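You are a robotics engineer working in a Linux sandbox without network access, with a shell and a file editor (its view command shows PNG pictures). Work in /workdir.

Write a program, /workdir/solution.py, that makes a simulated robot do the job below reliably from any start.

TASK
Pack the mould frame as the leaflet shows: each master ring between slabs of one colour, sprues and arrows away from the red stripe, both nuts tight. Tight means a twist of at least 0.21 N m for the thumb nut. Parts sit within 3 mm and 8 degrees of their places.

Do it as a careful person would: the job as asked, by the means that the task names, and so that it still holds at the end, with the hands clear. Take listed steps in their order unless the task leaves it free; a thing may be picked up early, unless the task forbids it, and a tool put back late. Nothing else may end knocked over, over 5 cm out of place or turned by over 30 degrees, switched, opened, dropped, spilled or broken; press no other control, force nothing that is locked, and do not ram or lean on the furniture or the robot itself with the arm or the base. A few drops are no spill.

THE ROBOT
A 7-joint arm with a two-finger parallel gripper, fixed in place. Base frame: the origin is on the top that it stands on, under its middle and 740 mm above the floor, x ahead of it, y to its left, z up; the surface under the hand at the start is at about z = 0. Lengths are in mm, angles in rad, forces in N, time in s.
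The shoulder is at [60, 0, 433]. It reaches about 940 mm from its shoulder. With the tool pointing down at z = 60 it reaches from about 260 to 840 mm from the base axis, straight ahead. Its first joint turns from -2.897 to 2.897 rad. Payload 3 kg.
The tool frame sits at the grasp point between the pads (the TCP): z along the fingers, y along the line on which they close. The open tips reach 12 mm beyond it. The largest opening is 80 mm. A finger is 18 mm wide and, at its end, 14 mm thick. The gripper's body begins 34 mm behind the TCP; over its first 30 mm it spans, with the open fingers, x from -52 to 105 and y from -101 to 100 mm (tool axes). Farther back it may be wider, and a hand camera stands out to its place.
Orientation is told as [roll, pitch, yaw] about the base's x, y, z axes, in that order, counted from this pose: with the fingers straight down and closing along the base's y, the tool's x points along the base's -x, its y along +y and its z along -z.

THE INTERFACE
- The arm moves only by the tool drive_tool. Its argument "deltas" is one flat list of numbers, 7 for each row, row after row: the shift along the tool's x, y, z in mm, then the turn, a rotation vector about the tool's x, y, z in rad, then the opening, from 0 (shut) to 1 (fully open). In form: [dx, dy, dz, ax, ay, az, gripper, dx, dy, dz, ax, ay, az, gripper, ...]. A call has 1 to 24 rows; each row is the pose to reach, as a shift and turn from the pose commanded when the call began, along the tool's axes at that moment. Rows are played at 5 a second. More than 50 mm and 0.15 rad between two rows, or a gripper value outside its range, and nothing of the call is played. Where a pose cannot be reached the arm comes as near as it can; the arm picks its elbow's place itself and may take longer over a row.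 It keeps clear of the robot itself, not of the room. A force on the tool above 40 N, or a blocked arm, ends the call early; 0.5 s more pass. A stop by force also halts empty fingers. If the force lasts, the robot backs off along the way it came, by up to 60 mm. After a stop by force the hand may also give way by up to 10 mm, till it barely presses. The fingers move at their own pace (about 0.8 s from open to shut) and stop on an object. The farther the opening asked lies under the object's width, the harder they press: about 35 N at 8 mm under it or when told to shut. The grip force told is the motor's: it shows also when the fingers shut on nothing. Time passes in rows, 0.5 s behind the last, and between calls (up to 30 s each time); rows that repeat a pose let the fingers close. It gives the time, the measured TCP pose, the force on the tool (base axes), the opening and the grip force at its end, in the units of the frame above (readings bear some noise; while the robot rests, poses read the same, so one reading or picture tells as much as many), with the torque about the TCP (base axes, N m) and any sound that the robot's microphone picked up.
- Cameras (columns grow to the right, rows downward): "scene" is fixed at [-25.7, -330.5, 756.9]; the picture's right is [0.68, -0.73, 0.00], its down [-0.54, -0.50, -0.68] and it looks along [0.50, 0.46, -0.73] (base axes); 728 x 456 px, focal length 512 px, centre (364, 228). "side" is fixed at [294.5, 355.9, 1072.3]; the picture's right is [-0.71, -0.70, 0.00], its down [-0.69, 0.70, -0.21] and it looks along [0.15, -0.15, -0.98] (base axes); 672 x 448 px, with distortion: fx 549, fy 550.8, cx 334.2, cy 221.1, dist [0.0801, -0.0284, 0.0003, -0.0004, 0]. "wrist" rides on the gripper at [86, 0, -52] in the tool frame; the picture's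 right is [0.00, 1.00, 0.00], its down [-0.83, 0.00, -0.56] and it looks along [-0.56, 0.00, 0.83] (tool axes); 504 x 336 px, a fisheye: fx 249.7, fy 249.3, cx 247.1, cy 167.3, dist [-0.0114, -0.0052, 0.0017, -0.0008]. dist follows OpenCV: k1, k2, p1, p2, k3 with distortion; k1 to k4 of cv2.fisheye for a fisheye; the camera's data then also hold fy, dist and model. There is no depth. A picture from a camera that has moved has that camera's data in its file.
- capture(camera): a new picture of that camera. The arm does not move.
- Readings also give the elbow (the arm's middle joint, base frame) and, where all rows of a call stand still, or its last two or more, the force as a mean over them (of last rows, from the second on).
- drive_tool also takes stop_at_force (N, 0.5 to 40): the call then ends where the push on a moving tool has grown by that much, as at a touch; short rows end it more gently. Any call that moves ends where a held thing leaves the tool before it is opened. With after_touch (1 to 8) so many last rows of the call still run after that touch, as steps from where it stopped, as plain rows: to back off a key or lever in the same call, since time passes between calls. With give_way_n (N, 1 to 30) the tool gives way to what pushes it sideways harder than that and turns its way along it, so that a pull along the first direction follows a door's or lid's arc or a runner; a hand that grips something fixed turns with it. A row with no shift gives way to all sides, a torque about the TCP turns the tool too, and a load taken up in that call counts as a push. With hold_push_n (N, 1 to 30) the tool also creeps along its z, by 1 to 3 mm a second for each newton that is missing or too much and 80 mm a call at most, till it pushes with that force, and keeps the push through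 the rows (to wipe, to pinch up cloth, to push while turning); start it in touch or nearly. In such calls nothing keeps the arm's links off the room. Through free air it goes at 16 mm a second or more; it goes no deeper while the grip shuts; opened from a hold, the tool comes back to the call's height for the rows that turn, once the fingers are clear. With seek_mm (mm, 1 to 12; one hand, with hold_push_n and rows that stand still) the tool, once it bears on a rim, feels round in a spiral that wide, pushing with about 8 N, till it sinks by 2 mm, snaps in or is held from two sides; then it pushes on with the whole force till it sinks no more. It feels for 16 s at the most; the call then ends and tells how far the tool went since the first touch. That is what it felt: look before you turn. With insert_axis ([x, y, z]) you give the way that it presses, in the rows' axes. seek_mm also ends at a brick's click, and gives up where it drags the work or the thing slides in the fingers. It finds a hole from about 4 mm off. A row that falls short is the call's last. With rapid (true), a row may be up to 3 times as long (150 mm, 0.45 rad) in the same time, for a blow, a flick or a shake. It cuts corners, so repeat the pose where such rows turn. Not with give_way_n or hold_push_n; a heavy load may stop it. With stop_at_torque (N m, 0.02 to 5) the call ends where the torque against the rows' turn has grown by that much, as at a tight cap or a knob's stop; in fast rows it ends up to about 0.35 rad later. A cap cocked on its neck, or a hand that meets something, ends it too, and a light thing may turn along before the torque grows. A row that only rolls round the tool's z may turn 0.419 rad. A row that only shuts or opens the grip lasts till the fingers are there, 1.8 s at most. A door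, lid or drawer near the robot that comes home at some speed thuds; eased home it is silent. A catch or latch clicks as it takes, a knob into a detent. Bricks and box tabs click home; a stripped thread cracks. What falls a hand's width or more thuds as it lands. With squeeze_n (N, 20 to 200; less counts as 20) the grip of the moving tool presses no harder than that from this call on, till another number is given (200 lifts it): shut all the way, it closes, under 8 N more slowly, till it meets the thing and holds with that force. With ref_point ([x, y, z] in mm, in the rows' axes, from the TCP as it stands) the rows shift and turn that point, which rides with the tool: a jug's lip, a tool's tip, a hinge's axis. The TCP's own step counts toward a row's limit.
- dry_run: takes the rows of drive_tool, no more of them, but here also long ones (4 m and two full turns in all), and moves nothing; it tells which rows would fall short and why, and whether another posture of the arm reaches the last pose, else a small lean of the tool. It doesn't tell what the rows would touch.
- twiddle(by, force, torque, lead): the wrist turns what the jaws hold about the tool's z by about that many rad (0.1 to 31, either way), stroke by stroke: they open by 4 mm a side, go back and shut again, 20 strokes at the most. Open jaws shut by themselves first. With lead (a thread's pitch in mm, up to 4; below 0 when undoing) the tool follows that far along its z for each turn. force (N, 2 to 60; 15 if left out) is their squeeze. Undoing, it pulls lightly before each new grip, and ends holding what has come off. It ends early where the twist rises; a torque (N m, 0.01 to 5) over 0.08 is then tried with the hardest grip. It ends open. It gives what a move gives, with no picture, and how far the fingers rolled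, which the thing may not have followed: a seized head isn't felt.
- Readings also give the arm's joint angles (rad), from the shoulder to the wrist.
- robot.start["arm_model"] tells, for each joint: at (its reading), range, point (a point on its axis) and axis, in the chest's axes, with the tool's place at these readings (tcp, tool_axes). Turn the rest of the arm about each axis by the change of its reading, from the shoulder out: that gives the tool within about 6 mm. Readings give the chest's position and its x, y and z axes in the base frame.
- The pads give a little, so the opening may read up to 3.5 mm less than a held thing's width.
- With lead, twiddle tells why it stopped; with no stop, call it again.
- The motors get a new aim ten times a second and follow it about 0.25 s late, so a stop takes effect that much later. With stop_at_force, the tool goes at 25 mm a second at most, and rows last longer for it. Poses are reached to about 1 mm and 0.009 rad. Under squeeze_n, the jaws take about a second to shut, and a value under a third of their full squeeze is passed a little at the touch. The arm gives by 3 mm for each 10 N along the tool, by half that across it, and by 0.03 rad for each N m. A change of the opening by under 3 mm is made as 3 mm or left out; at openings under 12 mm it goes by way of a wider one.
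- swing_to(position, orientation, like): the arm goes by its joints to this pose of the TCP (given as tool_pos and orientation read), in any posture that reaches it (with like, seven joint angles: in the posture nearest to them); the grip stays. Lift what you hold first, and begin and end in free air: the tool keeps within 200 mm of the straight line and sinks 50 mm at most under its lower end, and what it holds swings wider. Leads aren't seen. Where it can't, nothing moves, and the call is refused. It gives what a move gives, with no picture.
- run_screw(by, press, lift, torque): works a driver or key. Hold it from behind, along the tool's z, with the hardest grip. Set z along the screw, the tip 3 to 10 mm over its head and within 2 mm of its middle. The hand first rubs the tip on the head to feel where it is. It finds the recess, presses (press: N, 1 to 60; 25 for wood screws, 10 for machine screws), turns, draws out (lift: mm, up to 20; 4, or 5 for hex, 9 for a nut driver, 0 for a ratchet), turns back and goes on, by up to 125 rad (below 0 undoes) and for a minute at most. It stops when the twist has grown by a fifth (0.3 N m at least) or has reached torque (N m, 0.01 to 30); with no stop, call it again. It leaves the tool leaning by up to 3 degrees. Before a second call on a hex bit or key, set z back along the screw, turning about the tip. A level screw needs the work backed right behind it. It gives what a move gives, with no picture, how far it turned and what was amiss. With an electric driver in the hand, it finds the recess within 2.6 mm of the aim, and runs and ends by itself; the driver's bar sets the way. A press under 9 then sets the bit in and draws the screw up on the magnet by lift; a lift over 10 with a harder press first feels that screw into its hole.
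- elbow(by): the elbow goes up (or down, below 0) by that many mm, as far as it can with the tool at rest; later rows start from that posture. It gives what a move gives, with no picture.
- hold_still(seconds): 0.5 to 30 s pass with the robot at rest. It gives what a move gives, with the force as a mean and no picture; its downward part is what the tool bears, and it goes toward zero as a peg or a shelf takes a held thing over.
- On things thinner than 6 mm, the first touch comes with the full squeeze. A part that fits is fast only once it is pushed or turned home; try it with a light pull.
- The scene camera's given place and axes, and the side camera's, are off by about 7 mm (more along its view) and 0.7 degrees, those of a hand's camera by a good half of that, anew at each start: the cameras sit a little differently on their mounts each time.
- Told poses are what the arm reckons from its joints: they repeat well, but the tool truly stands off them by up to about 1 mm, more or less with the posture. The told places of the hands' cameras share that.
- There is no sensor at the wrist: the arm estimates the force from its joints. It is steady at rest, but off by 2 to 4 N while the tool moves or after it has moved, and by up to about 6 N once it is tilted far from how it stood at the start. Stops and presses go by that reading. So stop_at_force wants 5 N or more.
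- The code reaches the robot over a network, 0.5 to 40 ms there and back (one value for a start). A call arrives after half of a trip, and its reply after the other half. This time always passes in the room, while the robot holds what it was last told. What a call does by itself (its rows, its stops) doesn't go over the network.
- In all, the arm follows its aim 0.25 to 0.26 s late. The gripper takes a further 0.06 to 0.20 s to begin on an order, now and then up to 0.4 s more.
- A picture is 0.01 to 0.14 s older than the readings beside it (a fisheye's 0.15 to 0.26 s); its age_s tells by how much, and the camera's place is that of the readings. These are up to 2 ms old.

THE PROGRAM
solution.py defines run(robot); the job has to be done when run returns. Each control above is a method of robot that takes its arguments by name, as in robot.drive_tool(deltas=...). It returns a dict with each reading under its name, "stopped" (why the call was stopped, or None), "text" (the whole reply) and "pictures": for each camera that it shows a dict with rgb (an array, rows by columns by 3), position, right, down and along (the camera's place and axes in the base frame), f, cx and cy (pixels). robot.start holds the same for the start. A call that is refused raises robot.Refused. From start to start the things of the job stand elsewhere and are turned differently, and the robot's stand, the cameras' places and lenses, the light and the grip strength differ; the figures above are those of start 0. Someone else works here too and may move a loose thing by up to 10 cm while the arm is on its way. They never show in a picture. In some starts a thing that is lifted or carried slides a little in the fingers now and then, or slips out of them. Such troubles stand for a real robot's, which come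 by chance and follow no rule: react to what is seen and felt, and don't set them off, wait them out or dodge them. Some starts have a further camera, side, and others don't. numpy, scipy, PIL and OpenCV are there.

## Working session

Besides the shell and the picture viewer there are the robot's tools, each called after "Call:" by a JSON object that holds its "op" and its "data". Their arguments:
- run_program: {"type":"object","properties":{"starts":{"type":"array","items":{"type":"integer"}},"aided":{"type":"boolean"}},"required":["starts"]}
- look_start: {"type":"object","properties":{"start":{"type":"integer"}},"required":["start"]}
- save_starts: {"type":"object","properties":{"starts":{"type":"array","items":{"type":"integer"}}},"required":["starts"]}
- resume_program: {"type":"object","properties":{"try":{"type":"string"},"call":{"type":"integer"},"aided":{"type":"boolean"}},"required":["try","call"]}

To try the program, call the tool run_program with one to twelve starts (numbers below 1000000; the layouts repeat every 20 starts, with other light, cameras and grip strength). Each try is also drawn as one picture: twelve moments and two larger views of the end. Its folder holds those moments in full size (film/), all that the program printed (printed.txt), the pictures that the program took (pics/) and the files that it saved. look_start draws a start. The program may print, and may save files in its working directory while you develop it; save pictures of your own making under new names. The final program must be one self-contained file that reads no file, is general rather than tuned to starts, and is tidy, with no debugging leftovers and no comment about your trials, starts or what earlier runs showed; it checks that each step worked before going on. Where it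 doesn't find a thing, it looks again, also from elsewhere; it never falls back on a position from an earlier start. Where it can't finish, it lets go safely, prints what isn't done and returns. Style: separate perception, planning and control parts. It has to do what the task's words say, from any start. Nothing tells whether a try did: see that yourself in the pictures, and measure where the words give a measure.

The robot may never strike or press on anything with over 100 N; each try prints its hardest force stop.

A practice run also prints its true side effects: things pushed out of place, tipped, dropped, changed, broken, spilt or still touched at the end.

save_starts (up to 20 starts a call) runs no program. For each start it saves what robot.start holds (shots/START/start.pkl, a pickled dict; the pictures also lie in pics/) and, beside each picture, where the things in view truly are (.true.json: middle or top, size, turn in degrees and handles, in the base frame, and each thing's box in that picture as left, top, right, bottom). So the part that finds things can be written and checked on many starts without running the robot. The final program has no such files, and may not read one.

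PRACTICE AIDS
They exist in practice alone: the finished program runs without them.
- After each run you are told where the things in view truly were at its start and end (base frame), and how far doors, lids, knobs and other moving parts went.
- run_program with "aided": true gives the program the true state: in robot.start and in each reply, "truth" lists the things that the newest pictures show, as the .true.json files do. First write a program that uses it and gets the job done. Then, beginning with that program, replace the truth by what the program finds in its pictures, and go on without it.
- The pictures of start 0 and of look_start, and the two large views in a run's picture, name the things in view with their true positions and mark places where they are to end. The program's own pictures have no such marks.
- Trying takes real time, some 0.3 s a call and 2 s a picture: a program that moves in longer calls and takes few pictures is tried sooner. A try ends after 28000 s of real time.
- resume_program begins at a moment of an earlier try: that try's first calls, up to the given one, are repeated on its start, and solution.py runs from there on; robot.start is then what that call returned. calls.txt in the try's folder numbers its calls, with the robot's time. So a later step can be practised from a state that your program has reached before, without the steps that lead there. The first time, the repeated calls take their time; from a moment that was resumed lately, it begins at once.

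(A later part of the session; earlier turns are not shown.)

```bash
            mould = refine(view, self.mould, STEADY, [part], pivot=self.mould.pose @ place)
            loose = refine(view, part, (3, 1, 3, 0.01, 0.1, 0.02), [mould], (6, 3, 2, 1.5), view.tool)  # DBG
            part = refine(view, part, (0.5, 0.5, 0.2, 0.003, 0.006, 0.02), [mould], pivot=view.tool)
            log('slide', inverse(view.tool) @ part.pose @ inverse(load.pose), part.support, 'loose', inverse(view.tool) @ loose.pose @ inverse(load.pose), loose.support, arm.width, pic=(view, [part, mould]))  # DBG
            load.pose = inverse(view.tool) @ part.pose
            seat = pose(*(mould.pose @ place - self.mould.pose @ place)[:3, 3]) @ self.mould.pose @ place
            goal = (mould.pose @ place if load.model.radius > 60 else seat) @ inverse(load.pose)
            log('align', inverse(raised(goal, step.hover + 3)) @ view.tool, 'mould', inverse(self.mould.pose @ place) @ mould.pose @ place, mould.support)  # DBG
            arm.come_down_to(raised(goal, step.hover), load.model.radius * bool(load.model.period))
            if apart(goal, view.tool) < 1.5:
                break
        return goal

    def insert(self, step, place):
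        left = self.arm.sink(raised(self.line_up(step, place), step.short))
        log('sunk', left, self.arm.force)  # DBG
        if left > 1.8:
            raise Failure(f"the {step.model.name} does not go in")

    def press_home(self, step):
        """Presses a slab down with the shut fingers. Gives how far it then stands proud."""
        arm = self.arm
        flush = pose(*carry(self.mould.pose @ step.seat, (0, 0, LAYER + TIP)), yaw_of(arm.aim)) @ DOWN
        arm.opening = 14.0
        arm.move(at_height(flush, arm.aim[2, 3]), raised(flush, 45), settle=3)
        arm.move(raised(flush, 10), stride=12)
        for height in np.arange(7.5, -3, -2.5):
            arm.play([raised(flush, height)] * 2)
            if arm.lag() > 4:
                break
        proud = arm.pose[2, 3] - flush[2, 3]
        log('pressed', proud, arm.force)  # DBG
        arm.move(raised(flush, 45), stride=20)
        return proud

    def inspect(self, step):
        """Raises a failure unless the camera shows the part in its seat."""
        part = Thing(step.model, self.mould.pose @ step.seat)
        view = self.look_at(part.pose[:3, 3], 100)
        mould = refine(view, self.mould, STEADY, [part], pivot=part.pose)
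        part = refine(view, Thing(step.model, mould.pose @ step.seat), (1, 1, 0.3, 0.005, 0.005, 0.05), [mould])
        off = inverse(mould.pose @ step.seat) @ part.pose
        log('placed', off, part.support, colour_match(view, part), pic=(view, [part, mould]))  # DBG
        if part.support < 0.5 or np.linalg.norm(off[:3, 3]) > 2.5:
            raise Failure(f"the {step.model.name} does not sit in its place")

    def screw_on(self, step):
        """Puts the held nut on its stud and runs it down till it is tight."""
        arm, stroke = self.arm, np.radians(300)
        stud = (self.mould.pose @ step.seat)[:3, 3]
        yaw = self.reach.bearing(stud) + self.reach.roll_middle + stroke / 2
        spun = yaw - yaw_of(self.mould.pose @ step.seat @ inverse(self.load.pose))
        self.insert(step, step.seat @ pose(yaw=spun))
        arm.play([pose(*arm.aim[:2, 3], arm.aim[2, 3] - 1.8, yaw_of(arm.aim)) @ DOWN] * 2)
        log('preload', arm.lag(), arm.force)  # DBG
        self.load = None
        arm.spin_down(int((step.short - 0.6) / PITCH * 2 * np.pi / stroke + 0.4), stroke)
        for _ in range(4):
            if arm.tighten(7.0):
                arm.play([pose(*arm.aim[:3, 3], yaw_of(arm.aim)) @ DOWN])
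                torque = arm.twist()
                log('torque', torque)  # DBG
                if torque >= TIGHT:
                    return
        raise Failure("the nut does not get tight")

    def attempt(self, step):
        seat = self.mould.pose @ step.seat
        part = self.find(step.model, seat)
        cost, grasp, place = self.planner.grasp_to_fit(part, seat, self.obstacles(part))
        if grasp is None:
            area = cv2.convexHull(np.float32(self.places))
            plan = self.planner.grasp_to_fetch(part, seat, self.obstacles(part), area)
            if plan is None:
                raise Failure(f"the hand cannot get at the {step.model.name}")
            log('fetch', plan[0].tool, part.pose, plan[1])  # DBG
            self.take(part, plan[0])
            self.put_down(plan[1])
            return False
        log('grasp', cost, grasp.tool)  # DBG
        self.take(part, grasp)
        if step.model is NUT:
            self.screw_on(step)
        else:
            self.insert(step, inverse(self.mould.pose) @ place)
            self.let_go()
        self.arm.move(raised(self.arm.aim, 25), stride=13)
        self.inspect(step)
        if step.model in SLABS and self.press_home(step) > 1.8:
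            raise Failure(f"the {step.model.name} stands proud")
        return True

    def recover(self):
        """Frees the hand after a failure."""
        arm = self.arm
        log('recover', arm.width, arm.pose, pic=(arm.look(), [Thing(self.load.model, arm.pose @ self.load.pose)] if self.load else [self.mould]))  # DBG
        if self.load and arm.width > 3:
            arm.move(raised(arm.aim, 5), at_height(arm.aim, STUD_TOP + 25), stride=8)
            self.put_down(self.source.pose)
        else:
            self.let_go()
            arm.move(raised(arm.aim, 30), stride=15)
            self.take_stock(self.look_at(arm.aim[:3, 3] * [1, 1, 0], 150))

    def fit(self, step):
        for _ in range(4):
            try:
                if self.attempt(step):
                    self.stack.things.append(Thing(step.model, step.seat))
                    return
            except Failure as failure:
                log('FAIL', failure)  # DBG
                print(f"{step.model.name}: {failure}")
                self.recover()
        raise Failure(f"the {step.model.name} could not be fitted")

    def prepare(self):
        self.find_mould()
        self.calibrate()
        self.survey(STOCK, [(180, 0)])


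def run(robot):
    job, steps = Job(robot), packing_steps()
    try:
        job.prepare()
        while steps:
            job.fit(steps[0])
            steps.pop(0)
        print("The mould frame is packed and both nuts are tight.")
    except Failure as failure:
        print(f"Stopped: {failure}. Not done: {', '.join(step.model.name for step in steps)}.")
    job.arm.move(at_height(job.arm.aim, max(job.arm.aim[2, 3], 180)))
EOF
python3 - <<'EOF'
p='/workdir/src/20_perception.py';s=open(p).read()
s=s.replace('''        return self.model.plan_distance(carry(inverse(self.pose), points))
''','''        return self.model.plan_distance(carry(inverse(self.pose), points))

    def gap(self, points):
        """How far points lie, seen from above, outside the box round the thing."""
        return box_distance(carry(inverse(self.pose), points)[..., :2], self.model.low[:2], self.model.high[:2])
''')
open(p,'w').write(s)
p='/workdir/src/10_models.py';s=open(p).read()
s=s.replace('''base.model.radius, base.model.period
''','''base.model.radius, base.model.period
        self.low, self.high = base.model.low, base.model.high
''')
open(p,'w').write(s)
p='/workdir/dev/debug.py';s=open(p).read()
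s=s.replace("else: job.find_mould(); job.survey()","else: job.prepare()").replace("enumerate(job.steps())","enumerate(packing_steps())").replace("step[0].name); job.fit(*step)","step.model.name, 'real %d' % (_tm.time() - t0)); job.fit(step)")
s=s.replace("opening=job.arm.opening)","opening=job.arm.opening, places=job.places)").replace("job.stack = job.mould.model;","job.stack = job.mould.model; job.places = s['places'];")
s=s.replace("        _extra(job)\n","        _extra(job); log('DONE')\n")
s=s.replace("if d['stopped'] or 'sound' in extra or 'hear' in extra or name not in ('drive_tool', 'hold_still', 'swing_to') or 'reach' in extra: log('!!', name, opts, extra[:400])",
"extra = ' / '.join(l for l in extra.split(' / ') if not l.startswith(('mean force', 'stops so far')))\n                if d['stopped'] or extra.strip(): log('!!', name, extra[:400])")
open(p,'w').write(s)
EOF
python3 dev/build.py 0 3; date
```

```text
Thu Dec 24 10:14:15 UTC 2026
```

Call:
{"op": "run_program", "data": {"starts": [4,8,3], "aided": true}}

```text
start 4: the program ran to its end; ended at 225 s after 159 calls; force stops 0; side effects: none; picture: runs/020_start4/film.png
truly, at the start (base frame, mm): guide pin middle [820.0, 219.0, 23.0], turned 53.0 degrees; guide pin middle [784.0, 172.0, 23.0], turned 53.0 degrees; window frame middle [236.0, 11.0, 6.0], turned -129.0 degrees; window frame middle [369.0, -121.0, 6.0], turned -138.0 degrees; pink rubber bed middle [476.0, 302.0, 6.0], turned -121.0 degrees; pink rubber cover middle [744.0, 273.0, 6.0], turned -143.0 degrees; master ring middle [428.0, 250.0, 5.0], turned 127.0 degrees; orange rubber bed middle [562.0, 378.0, 6.0], turned -121.0 degrees; orange rubber cover middle [797.0, 336.0, 6.0], turned -164.0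 degrees; master ring middle [463.0, 215.0, 5.0], turned 140.0 degrees; blue rubber bed middle [645.0, 460.0, 6.0], turned -169.0 degrees; blue rubber cover middle [696.0, 217.0, 6.0], turned -133.0 degrees; master ring middle [365.0, 121.0, 5.0], turned 158.0 degrees; press plate middle [612.0, 17.0, 14.0], turned -131.0 degrees; thumb nut middle [514.0, -132.0, 8.0], turned 58.0 degrees; thumb nut middle [415.0, -190.0, 8.0], turned 58.0 degrees
truly, at the end (base frame, mm): guide pin middle [486.0, 29.0, 24.0], turned 0.0 degrees; guide pin middle [581.0, 206.0, 24.0], turned 60.0 degrees; window frame middle [236.0, 11.0, 6.0], turned -129.0 degrees; window frame middle [533.0, 118.0, 20.0], turned -135.0 degrees; pink rubber bed middle [574.0, 159.0, 20.0], turned -136.0 degrees; pink rubber cover middle [744.0, 273.0, 6.0], turned -143.0 degrees; master ring middle [428.0, 250.0, 5.0], turned 127.0 degrees; orange rubber bed middle [562.0, 378.0, 6.0], turned -121.0 degrees; orange rubber cover middle [797.0, 336.0, 6.0], turned -164.0 degrees; master ring middle [463.0, 215.0, 5.0], turned 140.0 degrees; blue rubber bed middle [645.0, 460.0, 6.0], turned -169.0 degrees; blue rubber cover middle [696.0, 217.0, 6.0], turned -133.0 degrees; master ring middle [365.0, 121.0, 5.0], turned 158.0 degrees; press plate middle [612.0, 17.0, 14.0], turned -131.0 degrees; thumb nut middle [514.0, -132.0, 8.0], turned 58.0 degrees; thumb nut middle [415.0, -190.0, 8.0], turned 58.0 degrees

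start 8: the program ran to its end; ended at 232 s after 158 calls; force stops 0; side effects: none; picture: runs/020_start8/film.png
truly, at the start (base frame, mm): guide pin middle [358.0, 749.0, 23.0], turned 88.0 degrees; guide pin middle [355.0, 689.0, 23.0], turned 88.0 degrees; window frame middle [54.0, 315.0, 6.0], turned -90.0 degrees; window frame middle [275.0, 192.0, 6.0], turned -80.0 degrees; pink rubber bed middle [91.0, 626.0, 6.0], turned -60.0 degrees; pink rubber cover middle [279.0, 706.0, 6.0], turned -96.0 degrees; master ring middle [75.0, 506.0, 5.0], turned 146.0 degrees; orange rubber bed middle [121.0, 714.0, 6.0], turned -93.0 degrees; orange rubber cover middle [274.0, 787.0, 6.0], turned -124.0 degrees; master ring middle [155.0, 468.0, 5.0], turned -171.0 degrees; blue rubber bed middle [120.0, 813.0, 6.0], turned -105.0 degrees; blue rubber cover middle [265.0, 628.0, 6.0], turned -87.0 degrees; master ring middle [128.0, 364.0, 5.0], turned -176.0 degrees; press plate middle [364.0, 442.0, 14.0], turned -87.0 degrees; thumb nut middle [371.0, 294.0, 8.0], turned 89.0 degrees; thumb nut middle [388.0, 240.0, 8.0], turned 77.0 degrees
truly, at the end (base frame, mm): guide pin middle [273.0, 364.0, 24.0], turned 30.0 degrees; guide pin middle [215.0, 556.0, 24.0], turned 90.0 degrees; window frame middle [54.0, 315.0, 6.0], turned -90.0 degrees; window frame middle [243.0, 460.0, 20.0], turned -90.0 degrees; pink rubber bed middle [243.0, 518.0, 20.0], turned -90.0 degrees; pink rubber cover middle [279.0, 706.0, 6.0], turned -96.0 degrees; master ring middle [75.0, 506.0, 5.0], turned 146.0 degrees; orange rubber bed middle [121.0, 714.0, 6.0], turned -93.0 degrees; orange rubber cover middle [274.0, 787.0, 6.0], turned -124.0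 degrees; master ring middle [155.0, 468.0, 5.0], turned -171.0 degrees; blue rubber bed middle [120.0, 813.0, 6.0], turned -105.0 degrees; blue rubber cover middle [265.0, 628.0, 6.0], turned -87.0 degrees; master ring middle [128.0, 364.0, 5.0], turned -176.0 degrees; press plate middle [364.0, 442.0, 14.0], turned -87.0 degrees; thumb nut middle [371.0, 294.0, 8.0], turned 89.0 degrees; thumb nut middle [388.0, 240.0, 8.0], turned 77.0 degrees

start 3: the program ran to its end; ended at 231 s after 166 calls; force stops 0; side effects: none; picture: runs/020_start3/film.png
truly, at the start (base frame, mm): guide pin middle [744.0, -361.0, 23.0], turned 26.0 degrees; guide pin middle [690.0, -388.0, 23.0], turned 26.0 degrees; window frame middle [212.0, -175.0, 6.0], turned 180.0 degrees; window frame middle [167.0, -295.0, 6.0], turned -177.0 degrees; pink rubber bed middle [634.0, -155.0, 6.0], turned 165.0 degrees; pink rubber cover middle [709.0, -242.0, 6.0], turned -180.0 degrees; master ring middle [451.0, -79.0, 5.0], turned 72.0 degrees; orange rubber bed middle [582.0, -27.0, 6.0], turned 172.0 degrees; orange rubber cover middle [815.0, -280.0, 6.0], turned 165.0 degrees; master ring middle [486.0, -145.0, 5.0], turned 54.0 degrees; blue rubber bed middle [754.0, -72.0, 6.0], turned -159.0 degrees; blue rubber cover middle [642.0, -243.0, 6.0], turned -170.0 degrees; master ring middle [402.0, -138.0, 5.0], turned 94.0 degrees; press plate middle [460.0, -370.0, 14.0], turned 175.0 degrees; thumb nut middle [307.0, -384.0, 8.0], turned 2.0 degrees; thumb nut middle [192.0, -408.0, 8.0], turned -16.0 degrees
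truly, at the end (base frame, mm): guide pin middle [556.0, -215.0, 24.0], turned 30.0 degrees; window frame middle [212.0, -175.0, 6.0], turned 180.0 degrees; window frame middle [460.0, -243.0, 20.0], turned 180.0 degrees; pink rubber bed middle [518.0, -244.0, 20.0], turned 180.0 degrees; pink rubber cover middle [709.0, -242.0, 6.0], turned -180.0 degrees; master ring middle [451.0, -79.0, 5.0], turned 72.0 degrees; orange rubber bed middle [582.0, -27.0, 6.0], turned 172.0 degrees; orange rubber cover middle [815.0, -280.0, 6.0], turned 165.0 degrees; master ring middle [486.0, -145.0, 5.0], turned 54.0 degrees; blue rubber bed middle [754.0, -72.0, 6.0], turned -159.0 degrees; blue rubber cover middle [642.0, -243.0, 6.0], turned -170.0 degrees; master ring middle [402.0, -138.0, 5.0], turned 94.0 degrees; press plate middle [460.0, -370.0, 14.0], turned 175.0 degrees; thumb nut middle [307.0, -384.0, 8.0], turned 2.0 degrees; thumb nut middle [192.0, -408.0, 8.0], turned -16.0 degrees; frame base plate middle [460.0, -244.0, 29.0], turned 180.0 degrees
```

```bash
cd /workdir; cat runs/020*/log.txt | cut -c 1-220; for r in 021 022; do echo; grep -E 'FAIL|!!|Error|DONE|real|refus|calib|leaflet' runs/$r*/log.txt | cut -c 1-250; done
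```

```text
4 11s stock leaflet [450.1 -439.4 0.0|yaw 179.8 tilt 0.0] 0.94 0.30
4 11s stock press plate [455.4 -362.5 0.0|yaw 174.7 tilt 0.0] 0.83 0.99
4 11s stock window frame [159.62 -286.84 0.00|0 0 51] 0.83 0.96
4 11s stock window frame [205.72 -165.36 0.00|0 0 -11] 0.79 0.90
4 11s survey #0
20 32s calib 5 0.16 [0.80 2.22 8.28|-10 3 7] [459.7 -244.2 0.0|yaw 179.5 tilt 0.0] #1
24 40s stock pin holder [715.7 -376.3 0.0|yaw 26.1 tilt 0.0] 0.83 0.80
24 40s stock pink cover [709.2 -242.6 0.0|yaw 179.9 tilt 0.0] 1.00 0.94
24 40s stock orange cover [814.5 -281.6 0.0|yaw 165.0 tilt 0.0] 0.98 0.83
24 40s stock blue cover [642.3 -243.2 0.0|yaw -170.3 tilt 0.0] 0.94 0.93
24 40s survey #2
27 53s stock pink bed [633.1 -155.2 0.0|yaw 163.8 tilt 0.0] 0.94 0.93
27 53s stock orange bed [582.2 -26.8 0.0|yaw 171.0 tilt 0.0] 0.91 0.82
27 53s stock blue bed [753.4 -72.6 0.0|yaw -159.0 tilt 0.0] 0.92 0.99
27 53s stock master ring [496.5 -150.5 0.0|yaw 48.6 tilt 0.0] 0.71 0.55
27 53s stock master ring [462.6 -79.0 0.0|yaw 72.9 tilt 0.0] 0.65 0.64
27 53s survey #3
30 67s stock master ring [414.1 -137.3 0.0|yaw 93.6 tilt 0.0] 0.55 0.77
30 67s survey #4
33 76s stock thumb nut [305.10 -384.36 0.00|0 0 0] 0.90 0.86
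33 76s stock thumb nut [190.06 -406.81 0.00|0 0 0] 0.88 0.85
33 76s survey #5
33 76s == step 0 guide pin real 87
36 82s confirm guide pin [0.74 -0.49 0.00|0 0 0] 0.57 0.83 #6
36 82s grasp 2.17 [0.0 0.0 32.0|yaw -120.0 tilt 180.0]
39 86s confirm guide pin [0.58 1.29 0.00|0 0 0] 0.55 0.66 #7
42 90s shut 6.70 [-0.16 -0.28 0.22|3 -2 -4] 0.55 #8
45 94s slide [-0.01 0.07 -0.01|-0 0 -0] 0.73 loose [0.42 0.07 -0.25|-1 -5 -0] 0.76 6.70 #9
45 94s align [-0.75 0.41 0.19|1 -1 2] mould [0.37 0.86 -0.08|-1 1 0] 0.82
56 106s sunk -0.05 (0.10 -0.10 1.20)
62 112s placed [-0.13 0.23 -0.04|0 -3 0] 0.97 0.84 #10
62 112s == step 1 guide pin real 107
65 116s confirm guide pin [1.26 0.91 0.00|0 0 0] 0.46 0.77 #11
65 116s grasp 3.94 [0.0 0.0 32.9|yaw -75.0 tilt 174.0]
68 120s confirm guide pin [0.21 0.24 0.00|0 0 0] 0.53 0.69 #12
71 124s shut 6.70 [-0.07 -0.40 -0.02|4 -2 1] 0.60 #13
74 129s slide [0.08 0.08 0.03|0 0 0] 0.40 loose [-0.01 0.06 0.08|0 7 0] 0.35 6.70 #14
74 129s align [0.44 0.07 -0.30|1 -1 -1] mould [0.42 -0.21 0.18|-2 -1 0] 0.83
83 138s sunk -0.19 (0.40 -0.50 0.60)
89 144s placed [-0.28 -0.15 -0.05|0 -2 0] 0.97 0.80 #15
89 144s == step 2 window frame real 128
92 148s confirm window frame [('window frame', '[6.54 -8.35 0.00|0 0 -6]', '0.96', '0.99')] #16
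92 148s grasp 1.54 [0.0 0.0 17.5|yaw -90.0 tilt 180.0]
95 153s confirm window frame [-0.04 0.21 0.00|0 0 -1] 0.94 0.98 #17
98 157s shut 69.90 [-0.15 -0.21 -0.62|1 -2 2] 0.92 #18
101 161s slide [-0.10 -0.00 -0.22|-0 -1 0] 0.98 loose [-0.09 -0.00 -0.23|-0 -1 0] 0.98 69.90 #19
101 161s align [0.23 0.15 -0.52|0 2 -4] mould [-0.16 0.10 -0.11|-1 0 1] 0.85
116 176s caught 22.00 2.02 [-0.27 0.05 -2.02|18 1 6] (2.40 0.90 2.70) (-0.18 0.66 0.02)
128 190s sunk -0.18 (-0.90 -0.90 -2.80)
134 195s placed [-0.21 -0.01 0.18|8 1 0] 0.94 0.47 #20
134 195s == step 3 pink bed real 168
137 198s confirm pink bed [('pink bed', '[-0.24 0.60 0.00|0 0 12]', '0.87', '1.00')] #21
137 198s grasp 6.91 [0.0 0.0 16.5|yaw 180.0 tilt 180.0]
140 204s confirm pink bed [-0.07 0.17 0.00|0 0 4] 0.76 0.87 #22
143 207s shut 58.30 [-0.38 -0.34 0.24|4 -2 -1] 0.76 #23
146 211s slide [-0.26 0.09 0.22|0 -3 1] 0.80 loose [-0.69 0.14 0.53|1 -8 1] 0.82 58.30 #24
146 211s align [0.32 -0.95 0.05|-0 -3 2] mould [-0.21 -0.61 0.05|0 2 -3] 0.84
152 217s sunk -0.13 (0.00 0.20 -1.00)
158 222s placed [-0.05 0.08 -0.55|2 -6 13] 0.75 1.00 #25
165 230s pressed -0.33 (-0.90 0.80 5.00)
166 231s DONE
166 231s real 202.07 cpu 44.97
3 8s stock leaflet [669.4 -30.0 0.0|yaw -135.0 tilt 0.0] 0.87 0.38
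3 8s stock press plate [607.5 14.2 0.0|yaw 48.9 tilt 0.0] 0.92 0.99
3 8s stock window frame [365.8 -121.9 0.0|yaw 42.0 tilt 0.0] 0.99 0.98
3 8s stock window frame [234.5 9.4 0.0|yaw 50.8 tilt 0.0] 0.96 0.98
3 8s survey #0
19 29s calib 5 0.19 [3.89 -1.00 -1.57|-5 -0 -3] [532.7 116.7 -0.0|yaw -135.1 tilt 0.0] #1
23 37s stock pin holder [802.7 193.8 0.0|yaw 52.6 tilt 0.0] 0.89 0.81
23 37s stock pink cover [743.5 272.2 0.0|yaw -143.1 tilt 0.0] 0.99 0.96
23 37s stock orange cover [796.9 334.7 0.0|yaw -163.7 tilt 0.0] 1.00 0.85
23 37s stock blue cover [695.7 216.1 0.0|yaw -132.8 tilt 0.0] 0.94 0.94
23 37s survey #2
26 52s stock pink bed [476.1 301.4 0.0|yaw -121.1 tilt 0.0] 0.97 0.92
26 52s stock orange bed [561.5 377.1 0.0|yaw -120.7 tilt 0.0] 0.90 0.82
26 52s stock blue bed [645.0 459.1 0.0|yaw -168.7 tilt 0.0] 0.98 0.99
26 52s stock master ring [471.2 225.0 0.0|yaw 138.6 tilt 0.0] 0.70 0.55
26 52s stock master ring [436.3 258.3 0.0|yaw 127.4 tilt 0.0] 0.61 0.66
26 52s survey #3
29 66s stock master ring [369.3 132.2 0.0|yaw 158.4 tilt 0.0] 0.63 0.66
29 66s survey #4
32 74s stock thumb nut [414.09 -191.33 0.00|0 0 0] 0.88 0.87
32 74s stock thumb nut [512.91 -133.10 0.00|0 0 0] 0.83 0.85
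32 74s survey #5
32 74s == step 0 guide pin real 86
35 81s confirm guide pin [0.32 1.40 0.00|0 0 0] 0.55 0.79 #6
35 81s grasp 2.20 [0.0 0.0 32.0|yaw -105.0 tilt 180.0]
38 85s confirm guide pin [0.11 -0.12 0.00|0 0 -0] 0.61 0.68 #7
41 89s shut 6.80 [0.07 -0.26 -0.07|-2 2 -3] 0.60 #8
44 93s slide [0.14 0.24 0.02|-1 1 -0] 0.76 loose [-0.16 0.24 0.20|-5 7 -0] 0.80 6.80 #9
44 93s align [0.03 -0.40 0.22|-0 1 1] mould [0.17 -0.08 0.06|0 1 0] 0.87
51 100s sunk 0.09 (1.10 0.70 0.80)
57 106s placed [0.17 0.44 -0.00|-0 -0 0] 0.98 0.83 #10
57 106s == step 1 guide pin real 104
60 110s confirm guide pin [-0.03 1.73 0.00|0 0 0] 0.67 0.73 #11
60 110s grasp 5.31 [0.0 0.0 33.6|yaw -45.0 tilt 168.0]
63 114s confirm guide pin [0.25 -0.60 0.00|0 0 -0] 0.69 0.69 #12
66 118s shut 6.80 [-0.23 -0.59 0.11|-2 -2 -1] 0.49 #13
69 123s slide [0.32 -0.18 0.10|1 -0 -0] 0.78 loose [-1.43 0.78 1.21|-0 -15 -0] 0.84 6.80 #14
69 123s align [-0.02 -0.15 -0.07|-2 -2 -1] mould [0.19 -0.03 -0.17|-2 -1 1] 0.76
76 130s sunk 0.34 (-1.80 0.10 3.90)
82 136s placed [-0.35 0.32 -0.01|-0 -2 0] 0.95 0.81 #15
82 136s == step 2 window frame real 125
85 140s confirm window frame [('window frame', '[2.34 -0.80 0.00|0 0 3]', '0.96', '0.99')] #16
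85 140s grasp 1.40 [0.0 0.0 17.5|yaw -90.0 tilt 180.0]
88 145s confirm window frame [0.09 -0.37 0.00|0 0 0] 0.94 0.98 #17
91 148s shut 69.90 [0.58 0.05 -0.10|-3 -1 -3] 0.96 #18
94 153s slide [-0.07 -0.02 -0.52|1 -2 -0] 0.97 loose [-0.04 -0.02 -0.54|1 -2 -0] 0.97 69.80 #19
94 153s align [0.25 -0.76 -0.58|1 -2 2] mould [0.57 -0.06 -0.27|-1 3 0] 0.82
121 180s sunk -0.11 (-0.50 1.20 -2.00)
127 186s placed [0.17 -0.09 0.18|5 -3 -2] 0.95 0.47 #20
127 186s == step 3 pink bed real 161
130 190s confirm pink bed [('pink bed', '[0.65 0.15 0.00|0 0 8]', '0.85', '0.99')] #21
130 190s grasp 5.89 [0.0 0.0 16.5|yaw 180.0 tilt 180.0]
133 195s confirm pink bed [0.31 -0.00 0.00|0 0 5] 0.75 0.84 #22
136 199s shut 58.30 [-0.17 -0.07 0.37|0 2 -12] 0.66 #23
139 203s slide [-0.15 0.03 0.14|1 -2 3] 0.73 loose [-0.72 0.09 0.59|5 -9 10] 0.73 58.30 #24
139 203s align [0.01 -0.03 -0.43|-2 2 -0] mould [-0.06 0.15 -0.38|-1 1 -4] 0.83
144 208s caught 0.00 2.27 [0.08 0.10 -2.27|-6 -2 -3] (-3.50 -1.50 5.60) (0.11 -0.05 0.11)
145 211s sunk -0.03 (-1.30 2.50 -1.00)
151 216s placed [-0.45 -0.00 -0.37|1 -1 -8] 0.82 1.00 #25
158 224s pressed -0.50 (-3.30 1.00 7.40)
159 225s DONE
159 225s real 201.14 cpu 47.05
4 9s stock leaflet [437.4 410.9 0.0|yaw -89.2 tilt 0.0] 0.97 0.28
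4 9s stock press plate [363.6 437.8 0.0|yaw 93.9 tilt 0.0] 0.88 0.99
4 9s stock window frame [274.6 185.5 0.0|yaw 99.8 tilt 0.0] 0.80 0.93
4 9s survey #0
20 31s calib 5 0.19 [-0.48 0.68 3.49|-5 10 6] [243.9 459.7 0.0|yaw -90.0 tilt 0.0] #1
24 38s stock pin holder [358.5 718.1 0.0|yaw 87.4 tilt 0.0] 0.95 0.83
24 38s stock pink cover [279.6 705.1 0.0|yaw -96.2 tilt 0.0] 0.98 0.95
24 38s stock orange cover [274.8 786.5 0.0|yaw -123.7 tilt 0.0] 1.00 0.86
24 38s stock blue cover [265.3 627.3 0.0|yaw -87.1 tilt 0.0] 0.95 0.94
24 38s survey #2
27 53s stock pink bed [91.3 625.7 0.0|yaw -59.9 tilt 0.0] 0.95 0.98
27 53s stock orange bed [121.5 713.1 0.0|yaw -93.3 tilt 0.0] 0.92 0.70
27 53s stock blue bed [119.9 811.9 0.0|yaw -105.1 tilt 0.0] 0.93 0.94
27 53s survey #3
30 68s stock window frame [55.0 314.6 0.0|yaw 89.9 tilt 0.0] 0.92 0.98
30 68s stock master ring [81.9 516.4 0.0|yaw 145.9 tilt 0.0] 0.77 0.83
30 68s stock master ring [153.6 480.1 0.0|yaw -171.2 tilt 0.0] 0.67 0.69
30 68s stock master ring [127.5 376.3 0.0|yaw -179.3 tilt 0.0] 0.61 0.77
30 68s survey #4
33 77s stock thumb nut [370.79 293.77 0.00|0 0 0] 0.90 0.89
33 77s stock thumb nut [388.40 239.33 0.00|0 0 0] 0.87 0.87
33 77s survey #5
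33 77s == step 0 guide pin real 88
36 83s confirm guide pin [-0.39 1.03 0.00|0 0 0] 0.52 0.80 #6
36 83s grasp 2.37 [0.0 0.0 32.0|yaw -90.0 tilt 180.0]
39 87s confirm guide pin [0.56 0.50 0.00|0 0 -0] 0.67 0.69 #7
42 91s shut 6.80 [-0.41 -0.02 -0.20|2 -1 1] 0.46 #8
45 95s slide [-0.02 -0.01 -0.02|0 -0 0] 0.77 loose [0.73 -0.00 -0.45|1 -12 0] 0.77 6.80 #9
45 95s align [-0.07 0.12 -0.11|3 0 -2] mould [0.17 0.04 0.25|-3 1 0] 0.84
52 102s sunk -0.04 (0.10 -0.10 1.20)
58 108s placed [0.15 0.11 0.02|-0 0 0] 0.98 0.81 #10
58 108s == step 1 guide pin real 106
61 112s confirm guide pin [-0.07 1.45 0.00|0 0 0] 0.70 0.69 #11
61 112s grasp 6.68 [0.0 0.0 33.6|yaw -30.0 tilt 168.0]
64 116s confirm guide pin [0.10 0.29 0.00|0 0 -0] 0.74 0.67 #12
67 120s shut 6.80 [-0.13 -0.10 0.14|-1 0 -0] 0.48 #13
70 125s slide [-0.02 0.12 -0.01|0 -0 -0] 0.50 loose [0.33 0.18 -0.23|-0 -10 -0] 0.50 6.80 #14
70 125s align [-0.05 0.06 0.38|-3 -2 -4] mould [0.14 0.35 0.23|-2 -2 1] 0.77
77 132s sunk -0.15 (0.10 -0.90 1.50)
83 139s placed [-0.02 0.31 -0.04|0 -1 0] 0.89 0.82 #15
83 139s == step 2 window frame real 126
86 146s confirm window frame [('window frame', '[5.80 -1.73 0.00|0 0 -5]', '0.85', '0.98')] #16
86 146s grasp 2.65 [0.0 0.0 17.5|yaw -90.0 tilt 180.0]
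90 156s confirm window frame [0.41 0.95 0.00|0 0 3] 0.96 0.98 #17
93 160s shut 69.90 [-0.31 -0.01 -0.41|-3 -3 -1] 0.93 #18
96 165s slide [-0.03 -0.00 -0.28|-0 -0 -1] 0.97 loose [-0.02 -0.00 -0.29|-0 -0 -1] 0.97 69.70 #19
96 165s align [-0.25 0.08 -0.38|-6 2 -4] mould [0.22 -0.12 0.18|-3 2 0] 0.83
121 189s sunk 0.00 (-0.80 -1.70 -2.10)
127 195s placed [0.21 0.16 -0.08|6 -1 -3] 0.94 0.47 #20
127 195s == step 3 pink bed real 165
130 200s confirm pink bed [('pink bed', '[0.33 -0.06 0.00|0 0 10]', '0.77', '0.95')] #21
130 200s grasp 6.04 [0.0 0.0 16.5|yaw 180.0 tilt 180.0]
133 205s confirm pink bed [0.12 0.04 0.00|0 0 5] 0.72 0.83 #22
136 209s shut 58.50 [-0.09 -0.15 0.13|-0 -5 -1] 0.80 #23
139 213s slide [-0.22 0.03 0.15|1 0 -3] 0.79 loose [-0.89 0.20 0.61|7 -9 2] 0.78 58.50 #24
139 213s align [0.02 0.15 0.53|0 2 -6] mould [0.24 -0.22 -0.04|0 2 -2] 0.91
144 218s sunk -0.35 (0.00 1.30 0.70)
150 224s placed [0.14 -0.36 0.12|-1 2 25] 0.81 1.00 #25
157 231s pressed -0.41 (-0.90 -1.30 5.40)
158 232s DONE
158 232s real 203.54 cpu 46.01

grep: runs/021*/log.txt: No such file or directory
grep: runs/022*/log.txt: No such file or directory
```

```bash
cd /workdir && wc -l src/*.py dev/*.py && cat src/00_head.py src/10_models.py
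```

```text
   82 src/00_head.py
  271 src/10_models.py
  357 src/20_perception.py
  242 src/30_planning.py
  151 src/40_control.py
  325 src/50_job.py
   32 dev/base.py
   14 dev/build.py
   65 dev/debug.py
   21 dev/dims.py
   13 dev/show.py
   41 dev/util.py
 1614 total
"""Packs the mould frame: pins, frame, beds, rings, frame, covers, press plate, nuts.

Lengths are in mm and angles in rad. A pose is a 4 x 4 matrix in the robot's base frame.
A part's own frame lies under its middle, z up; its y is the way of its sprue or arrow.
"""
import itertools

import cv2
import numpy as np
from scipy.spatial.transform import Rotation


# ======================================================================================
# Geometry
# ======================================================================================

def pose(x=0.0, y=0.0, z=0.0, yaw=0.0):
    c, s = np.cos(yaw), np.sin(yaw)
    return np.array([[c, -s, 0, x], [s, c, 0, y], [0, 0, 1, z], [0, 0, 0, 1]], float)


def rigid(axes, origin):
    frame = np.eye(4)
    frame[:3, :3], frame[:3, 3] = axes, origin
    return frame


def motion(step):
    """The pose of six numbers: a shift and a rotation vector."""
    return rigid(Rotation.from_rotvec(step[3:]).as_matrix(), step[:3])


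def step_of(frame):
    return np.r_[frame[:3, 3], Rotation.from_matrix(frame[:3, :3]).as_rotvec()]


def turn(x=0.0, y=0.0, z=0.0):
    return motion([0, 0, 0, x, y, z])


def inverse(frame):
    return rigid(frame[:3, :3].T, -frame[:3, :3].T @ frame[:3, 3])


def carry(frame, points):
    return np.asarray(points, float) @ frame[:3, :3].T + frame[:3, 3]


def raised(frame, by):
    return pose(z=by) @ frame


def at_height(frame, z):
    return raised(frame, z - frame[2, 3])


def yaw_of(frame):
    return np.arctan2(-frame[0, 1], frame[1, 1])


def tilt_of(frame):
    return np.arccos(np.clip(frame[2, 2], -1, 1))


def apart(a, b):
    return np.linalg.norm(a[:2, 3] - b[:2, 3])


def wrap(angle, period=2 * np.pi):
    return (angle + period / 2) % period - period / 2


def unit(vectors):
    return vectors / (np.linalg.norm(vectors, axis=-1, keepdims=True) + 1e-12)


def box_distance(points, low, high):
    """Signed distance of points from an axis-parallel box."""
    out = np.maximum(np.subtract(low, points), np.subtract(points, high))
    return np.linalg.norm(np.maximum(out, 0), axis=-1) + np.minimum(out.max(axis=-1), 0)


# ======================================================================================
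# Shapes of the parts and of the hand
# ======================================================================================
# An edge is a row of six numbers: a point on it and its direction.

def polyline(corners, z, pitch, closed=True):
    corners = [np.array([x, y, z], float) for x, y in corners]
    rows = []
    for a, b in zip(corners, corners[1:] + corners[:closed]):
        count = max(1, int((np.linalg.norm(b - a) - 2) / pitch))
        rows += [np.r_[a + (b - a) * (k + 1) / (count + 1), unit(b - a)] for k in range(count)]
    return np.array(rows)


class Rect:
    def __init__(self, width, depth, x=0.0, y=0.0):
        self.half, self.middle = np.array([width, depth]) / 2, np.array([x, y])

    def distance(self, points):
        return box_distance(points[..., :2], self.middle - self.half, self.middle + self.half)

    def rim(self, z, pitch):
        signs = np.array([[-1, -1], [1, -1], [1, 1], [-1, 1]])
        return polyline(self.middle + signs * self.half, z, pitch)


class Disc:
    def __init__(self, radius, x=0.0, y=0.0):
        self.radius, self.middle = radius, np.array([x, y])

    def distance(self, points):
        return np.linalg.norm(points[..., :2] - self.middle, axis=-1) - self.radius

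    def rim(self, z, pitch):
        count = int(2 * np.pi * self.radius / min(pitch, 2.0))
        a = np.arange(count) * 2 * np.pi / count
        out = np.c_[np.cos(a), np.sin(a)]
        return np.c_[self.middle + self.radius * out, 0 * a + z, -out[:, 1], out[:, 0], 0 * a]


class Prism:
    """An upright body with holes through it."""

    def __init__(self, outline, foot, top, colour, holes=()):
        self.outline, self.foot, self.top, self.colour, self.holes = outline, foot, top, colour, holes

    def plan_distance(self, points):
        distance = self.outline.distance(points)
        for hole in self.holes:
            distance = np.maximum(distance, -hole.distance(points))
        return distance

    def contains(self, points):
        inside = (points[..., 2] > self.foot) & (points[..., 2] < self.top)
        inside[inside] = self.plan_distance(points[inside]) < -0.02
        return inside

    def rims(self, pitch):
        tops = [shape.rim(self.top, pitch) for shape in (self.outline, *self.holes)]
        return np.vstack(tops + [self.outline.rim(self.foot, pitch)[::2]])

    def spots(self):
        """Points spread over the top face."""
        rim = self.outline.rim(self.top, 2)[:, :3]
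        points = np.random.default_rng(0).uniform(rim.min(axis=0), rim.max(axis=0), (400, 3))
        return points[self.plan_distance(points) < -0.3]

    def contours(self, eye):
        if isinstance(self.outline, Rect):
            return np.zeros((0, 6))
        (x, y), radius = self.outline.middle, self.outline.radius
        return Rod((x, y, self.foot), (x, y, self.top), radius, radius, self.colour).contours(eye)


class Rod:
    """A cylinder or cone from point a to point b. `ends` says which end faces show a rim."""

    def __init__(self, a, b, radius_a, radius_b, colour, ends=()):
        self.a, self.b = np.array(a, float), np.array(b, float)
        self.radii, self.colour, self.ends = (radius_a, radius_b), colour, ends
        self.length, self.axis = np.linalg.norm(self.b - self.a), unit(self.b - self.a)

    def distance(self, points):
        along = (points - self.a) @ self.axis
        across = np.linalg.norm(points - self.a - along[..., None] * self.axis, axis=-1)
        across -= np.interp(along, (0, self.length), self.radii)
        return np.maximum(across, np.abs(along - self.length / 2) - self.length / 2)

    def plan_distance(self, points):
        return self.distance(points * [1, 1, 0] + [0, 0, (self.a[2] + self.b[2]) / 2])

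    def contains(self, points):
        return self.distance(points) < -0.1

    def rims(self, pitch):
        axes = Rotation.align_vectors([self.axis], [[0, 0, 1]])[0].as_matrix()
        rims = [Disc(self.radii[end]).rim(end * self.length, pitch) for end in self.ends]
        return np.vstack([np.c_[self.a + r[:, :3] @ axes.T, r[:, 3:] @ axes.T] for r in rims] + [np.zeros((0, 6))])

    def spots(self):
        return np.linspace(self.a, self.b, int(self.length) + 2)[1:-1]

    def contours(self, eye):
        share = np.linspace(0, 1, max(3, int(self.length / 1.5) + 1))[1:-1, None]
        side = unit(np.cross(self.axis, eye - self.a))
        rows = []
        for sign in (-1, 1):
            a, b = self.a + sign * self.radii[0] * side, self.b + sign * self.radii[1] * side
            rows.append(np.c_[a + share * (b - a), np.tile(unit(b - a), (len(share), 1))])
        return np.vstack(rows)


class Board:
    """A card that stands on its foot edge, along x, and leans back toward y."""

    def __init__(self, width, length, slope, colour):
        self.width, self.length, self.colour, self.lean = width, length, colour, turn(x=slope)

    def plan_distance(self, points):
        """Counts a strip along the foot; what rises behind it is neither part nor bench."""
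        return np.where(points[..., 1] < 16, Rect(self.width, 40, 0, 20).distance(points), np.inf)

    def contains(self, points):
        return np.zeros(points.shape[:-1], bool)

    def rims(self, pitch):
        half = self.width / 2
        rim = polyline([(-half, 120), (-half, 0), (half, 0), (half, 120)], 0, pitch, closed=False)
        return np.c_[carry(self.lean, rim[:, :3]), carry(self.lean, rim[:, 3:])]

    def spots(self):
        return carry(self.lean, [(x, 6, 0) for x in np.linspace(-0.48, 0.48, 60) * self.width])

    def contours(self, eye):
        return np.zeros((0, 6))

    def face(self, margin):
        across, up = np.linspace(-1, 1, 50) * (self.width / 2 + margin), np.linspace(0, self.length + margin, 30)
        return carry(self.lean, [(x, y, margin) for x in across for y in up])


class Model:
    """The shape and colours of a kind of part.

    `level` is the height of its main top face, and `period` the turn after which it looks
    the same (0 for a round part). `marks` are further edges, `paint` coloured patches.
    """

    def __init__(self, name, bodies, level, period, pitch, marks=(), paint=()):
        self.name, self.bodies, self.level, self.period = name, bodies, level, period
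        self.marks, self.paint = marks, paint
        self.rims = np.vstack([body.rims(pitch) for body in bodies] + list(marks))
        self.points = self.edges(np.array([300.0, 0, 300]))[:, :3]
        self.low, self.high = self.points.min(axis=0), self.points.max(axis=0)
        self.radius = np.linalg.norm(self.points[:, :2], axis=1).max()

    def edges(self, eye):
        return np.vstack([self.rims] + [body.contours(eye) for body in self.bodies])

    def plan_distance(self, points):
        return np.min([body.plan_distance(points) for body in self.bodies], axis=0)

    def hides(self, points, eye):
        """Which points (own frame) the part hides from the eye."""
        reach = np.r_[0.6, 1.2, 2:12:1.5, 12:100:3]
        rays = points[:, None] + reach[:, None] * unit(eye - points)[:, None]
        near = np.all((rays > self.low - 5) & (rays < self.high + 5), axis=-1)
        near[near] = np.any([body.contains(rays[near]) for body in self.bodies], axis=0)
        return near.any(axis=1)


class Stack:
    """The base plate with what is packed on it, as one model. Its things have poses on the plate."""

    def __init__(self, base):
        self.things, self.radius, self.period = [base], base.model.radius, base.model.period
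        self.low, self.high = base.model.low, base.model.high

    def of(self, model):
        return [thing for thing in self.things if thing.model is model]

    def edges(self, eye):
        own = [(thing.pose, thing.model.edges(carry(inverse(thing.pose), eye))) for thing in self.things]
        return np.vstack([np.c_[carry(place, rows[:, :3]), rows[:, 3:] @ place[:3, :3].T] for place, rows in own])

    def hides(self, points, eye):
        hidden = np.zeros(len(points), bool)
        for thing in self.things[::-1]:
            back = inverse(thing.pose)
            hidden[~hidden] = thing.model.hides(carry(back, points[~hidden]), carry(back, eye))
        return hidden

    def plan_distance(self, points):
        return self.things[0].model.plan_distance(points)

    @property
    def points(self):
        return np.vstack([thing.points for thing in self.things])


COLOURS = ("pink", "orange", "blue")          # as the leaflet has them, along the base plate's x
WINDOWS = (-58.0, 0.0, 58.0)
STUDS = ((-96.0, 0.0), (96.0, 0.0))
BUSHES = ((-96.0, -29.0), (96.0, 29.0))
BASE_TOP, LAYER, PLATE_THICK, STUD_TOP = 14.0, 12.0, 6.0, 56.0
CAVITY_Y = -8.0


def slab_models(colour):
    body = [Prism(Rect(44.9, 60.8), 2, LAYER, colour)]
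    groove = Disc(12.2, 0, CAVITY_Y).rim(LAYER, 2)
    cavity = [groove[(np.abs(groove[:, 0]) > 3) | (groove[:, 1] < CAVITY_Y)], Disc(7.25, 0, CAVITY_Y).rim(LAYER, 2)]
    cavity += [polyline([(3.0 * side, 4), (5.4 * side, 30)], LAYER, 2, closed=False) for side in (-1, 1)]
    half = [(2.85, -19.5), (2.85, 5.8), (11.1, 5.8)]
    arrow = polyline(half + [(0, 23.6)] + [(-x, y) for x, y in half[::-1]], LAYER, 1.5)
    return (Model(f"{colour} bed", body, LAYER, 2 * np.pi, 3, cavity),
            Model(f"{colour} cover", body, LAYER, 2 * np.pi, 3, [arrow]))


def squashed(slab, across, width):
    """A slab as it looks when a grip across it, or else along it, presses it to this width."""
    body = slab.bodies[0]
    size = 2 * body.outline.half
    strain = 1 - (width + 0.15) / size[0 if across else 1]
    scale = 1 + strain * np.array([-1, 0.3] if across else [0.3, -1])
    marks = [rows * [*scale, 1, 1, 1, 1] for rows in slab.marks]
    return Model(slab.name, [Prism(Rect(*size * scale), body.foot, body.top, body.colour)], LAYER, slab.period, 3, marks)


HOLES = [Disc(4.3, x, y) for x, y in STUDS + BUSHES]
STRIPE = Rect(200, 9, 0, -49.5)
BASE = Model("base plate",
             [Prism(Rect(240, 108), 0, BASE_TOP, "grey")]
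             + [Rod((x, y, 37), (x, y, STUD_TOP), 3.7, 3.7, "grey", ends=[1]) for x, y in STUDS],
             BASE_TOP, 2 * np.pi, 5,
             [polyline([(-100, -54), (-100, -45), (100, -45), (100, -54)], BASE_TOP, 3, closed=False)]
             + [Disc(radius, x, y).rim(BASE_TOP, 1.5) for x, y in BUSHES for radius in (3.55, 7.65)],
             paint=[(STRIPE, "red")])
HOLDER = Model("pin holder", [Prism(Rect(100, 40), 0, 12, "grey")], 12, np.pi, 3)
PIN = Model("guide pin", [Rod((0, 0, 3), (0, 0, 35), 3.8, 3.8, "brass"),
                          Rod((0, 0, 35), (0, 0, 38), 3.8, 2.8, "brass", ends=[1]),
                          Rod((0, 0, 0), (0, 0, 3), 2.8, 3.8, "brass", ends=[0])], 38, 0, 1.5)
FRAME = Model("window frame",
              [Prism(Rect(222, 86), 0, LAYER, "grey", HOLES + [Rect(46.2, 62.2, x) for x in WINDOWS])],
              LAYER, np.pi, 5)
PLATE = Model("press plate", [Prism(Rect(222, 86), 0, PLATE_THICK, "grey", HOLES),
                              Prism(Rect(59, 13), PLATE_THICK, 28, "grey")], PLATE_THICK, np.pi, 4)
RING = Model("master ring", [Prism(Disc(11.1), 0, 9, "grey", [Disc(9.6)]),
                             Rod((0, 11, 4.5), (0, 27, 4.5), 1.8, 1.8, "brass"),
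                             Rod((0, 27, 4.5), (0, 36.5, 4.5), 1.8, 4.4, "brass", ends=[1])], 9, 2 * np.pi, 2)
NUT = Model("thumb nut", [Prism(Disc(14.7), 6, 16, "brass", [Disc(4.6)]), Prism(Disc(8), 0, 6, "brass")], 16, 0, 2)
BEDS, COVERS = zip(*[slab_models(colour) for colour in COLOURS])
SLABS = BEDS + COVERS
LEAFLET = Model("leaflet", [Board(420, 297, np.radians(60), "paper")], 5, 2 * np.pi, 6)
LEAFLET.points = LEAFLET.bodies[0].face(4)

TIP = 12.0                                    # how far the pads reach beyond the TCP


def finger_boxes(opening):
    """The fingers as boxes (low corner, high corner) in the tool frame."""
    gap = opening / 2
    right = [((-9, gap, -10), (9, gap + 14, TIP)), ((-10, gap + 6, -18), (10, gap + 21, -7)),
             ((-11, gap + 9, -45), (11, gap + 27, -16))]
    return right + [((low[0], -high[1], low[2]), (high[0], -low[1], high[2])) for low, high in right]


HAND_BOXES = [((-52, -101, -200), (36, 101, -34)), ((36, -25, -200), (108, 25, -36))]
STAND = np.vstack([Rect(356, 362, -21, 44).rim(z, 8)[:, :3] for z in (78, 100)])   # the plate under the arm
```

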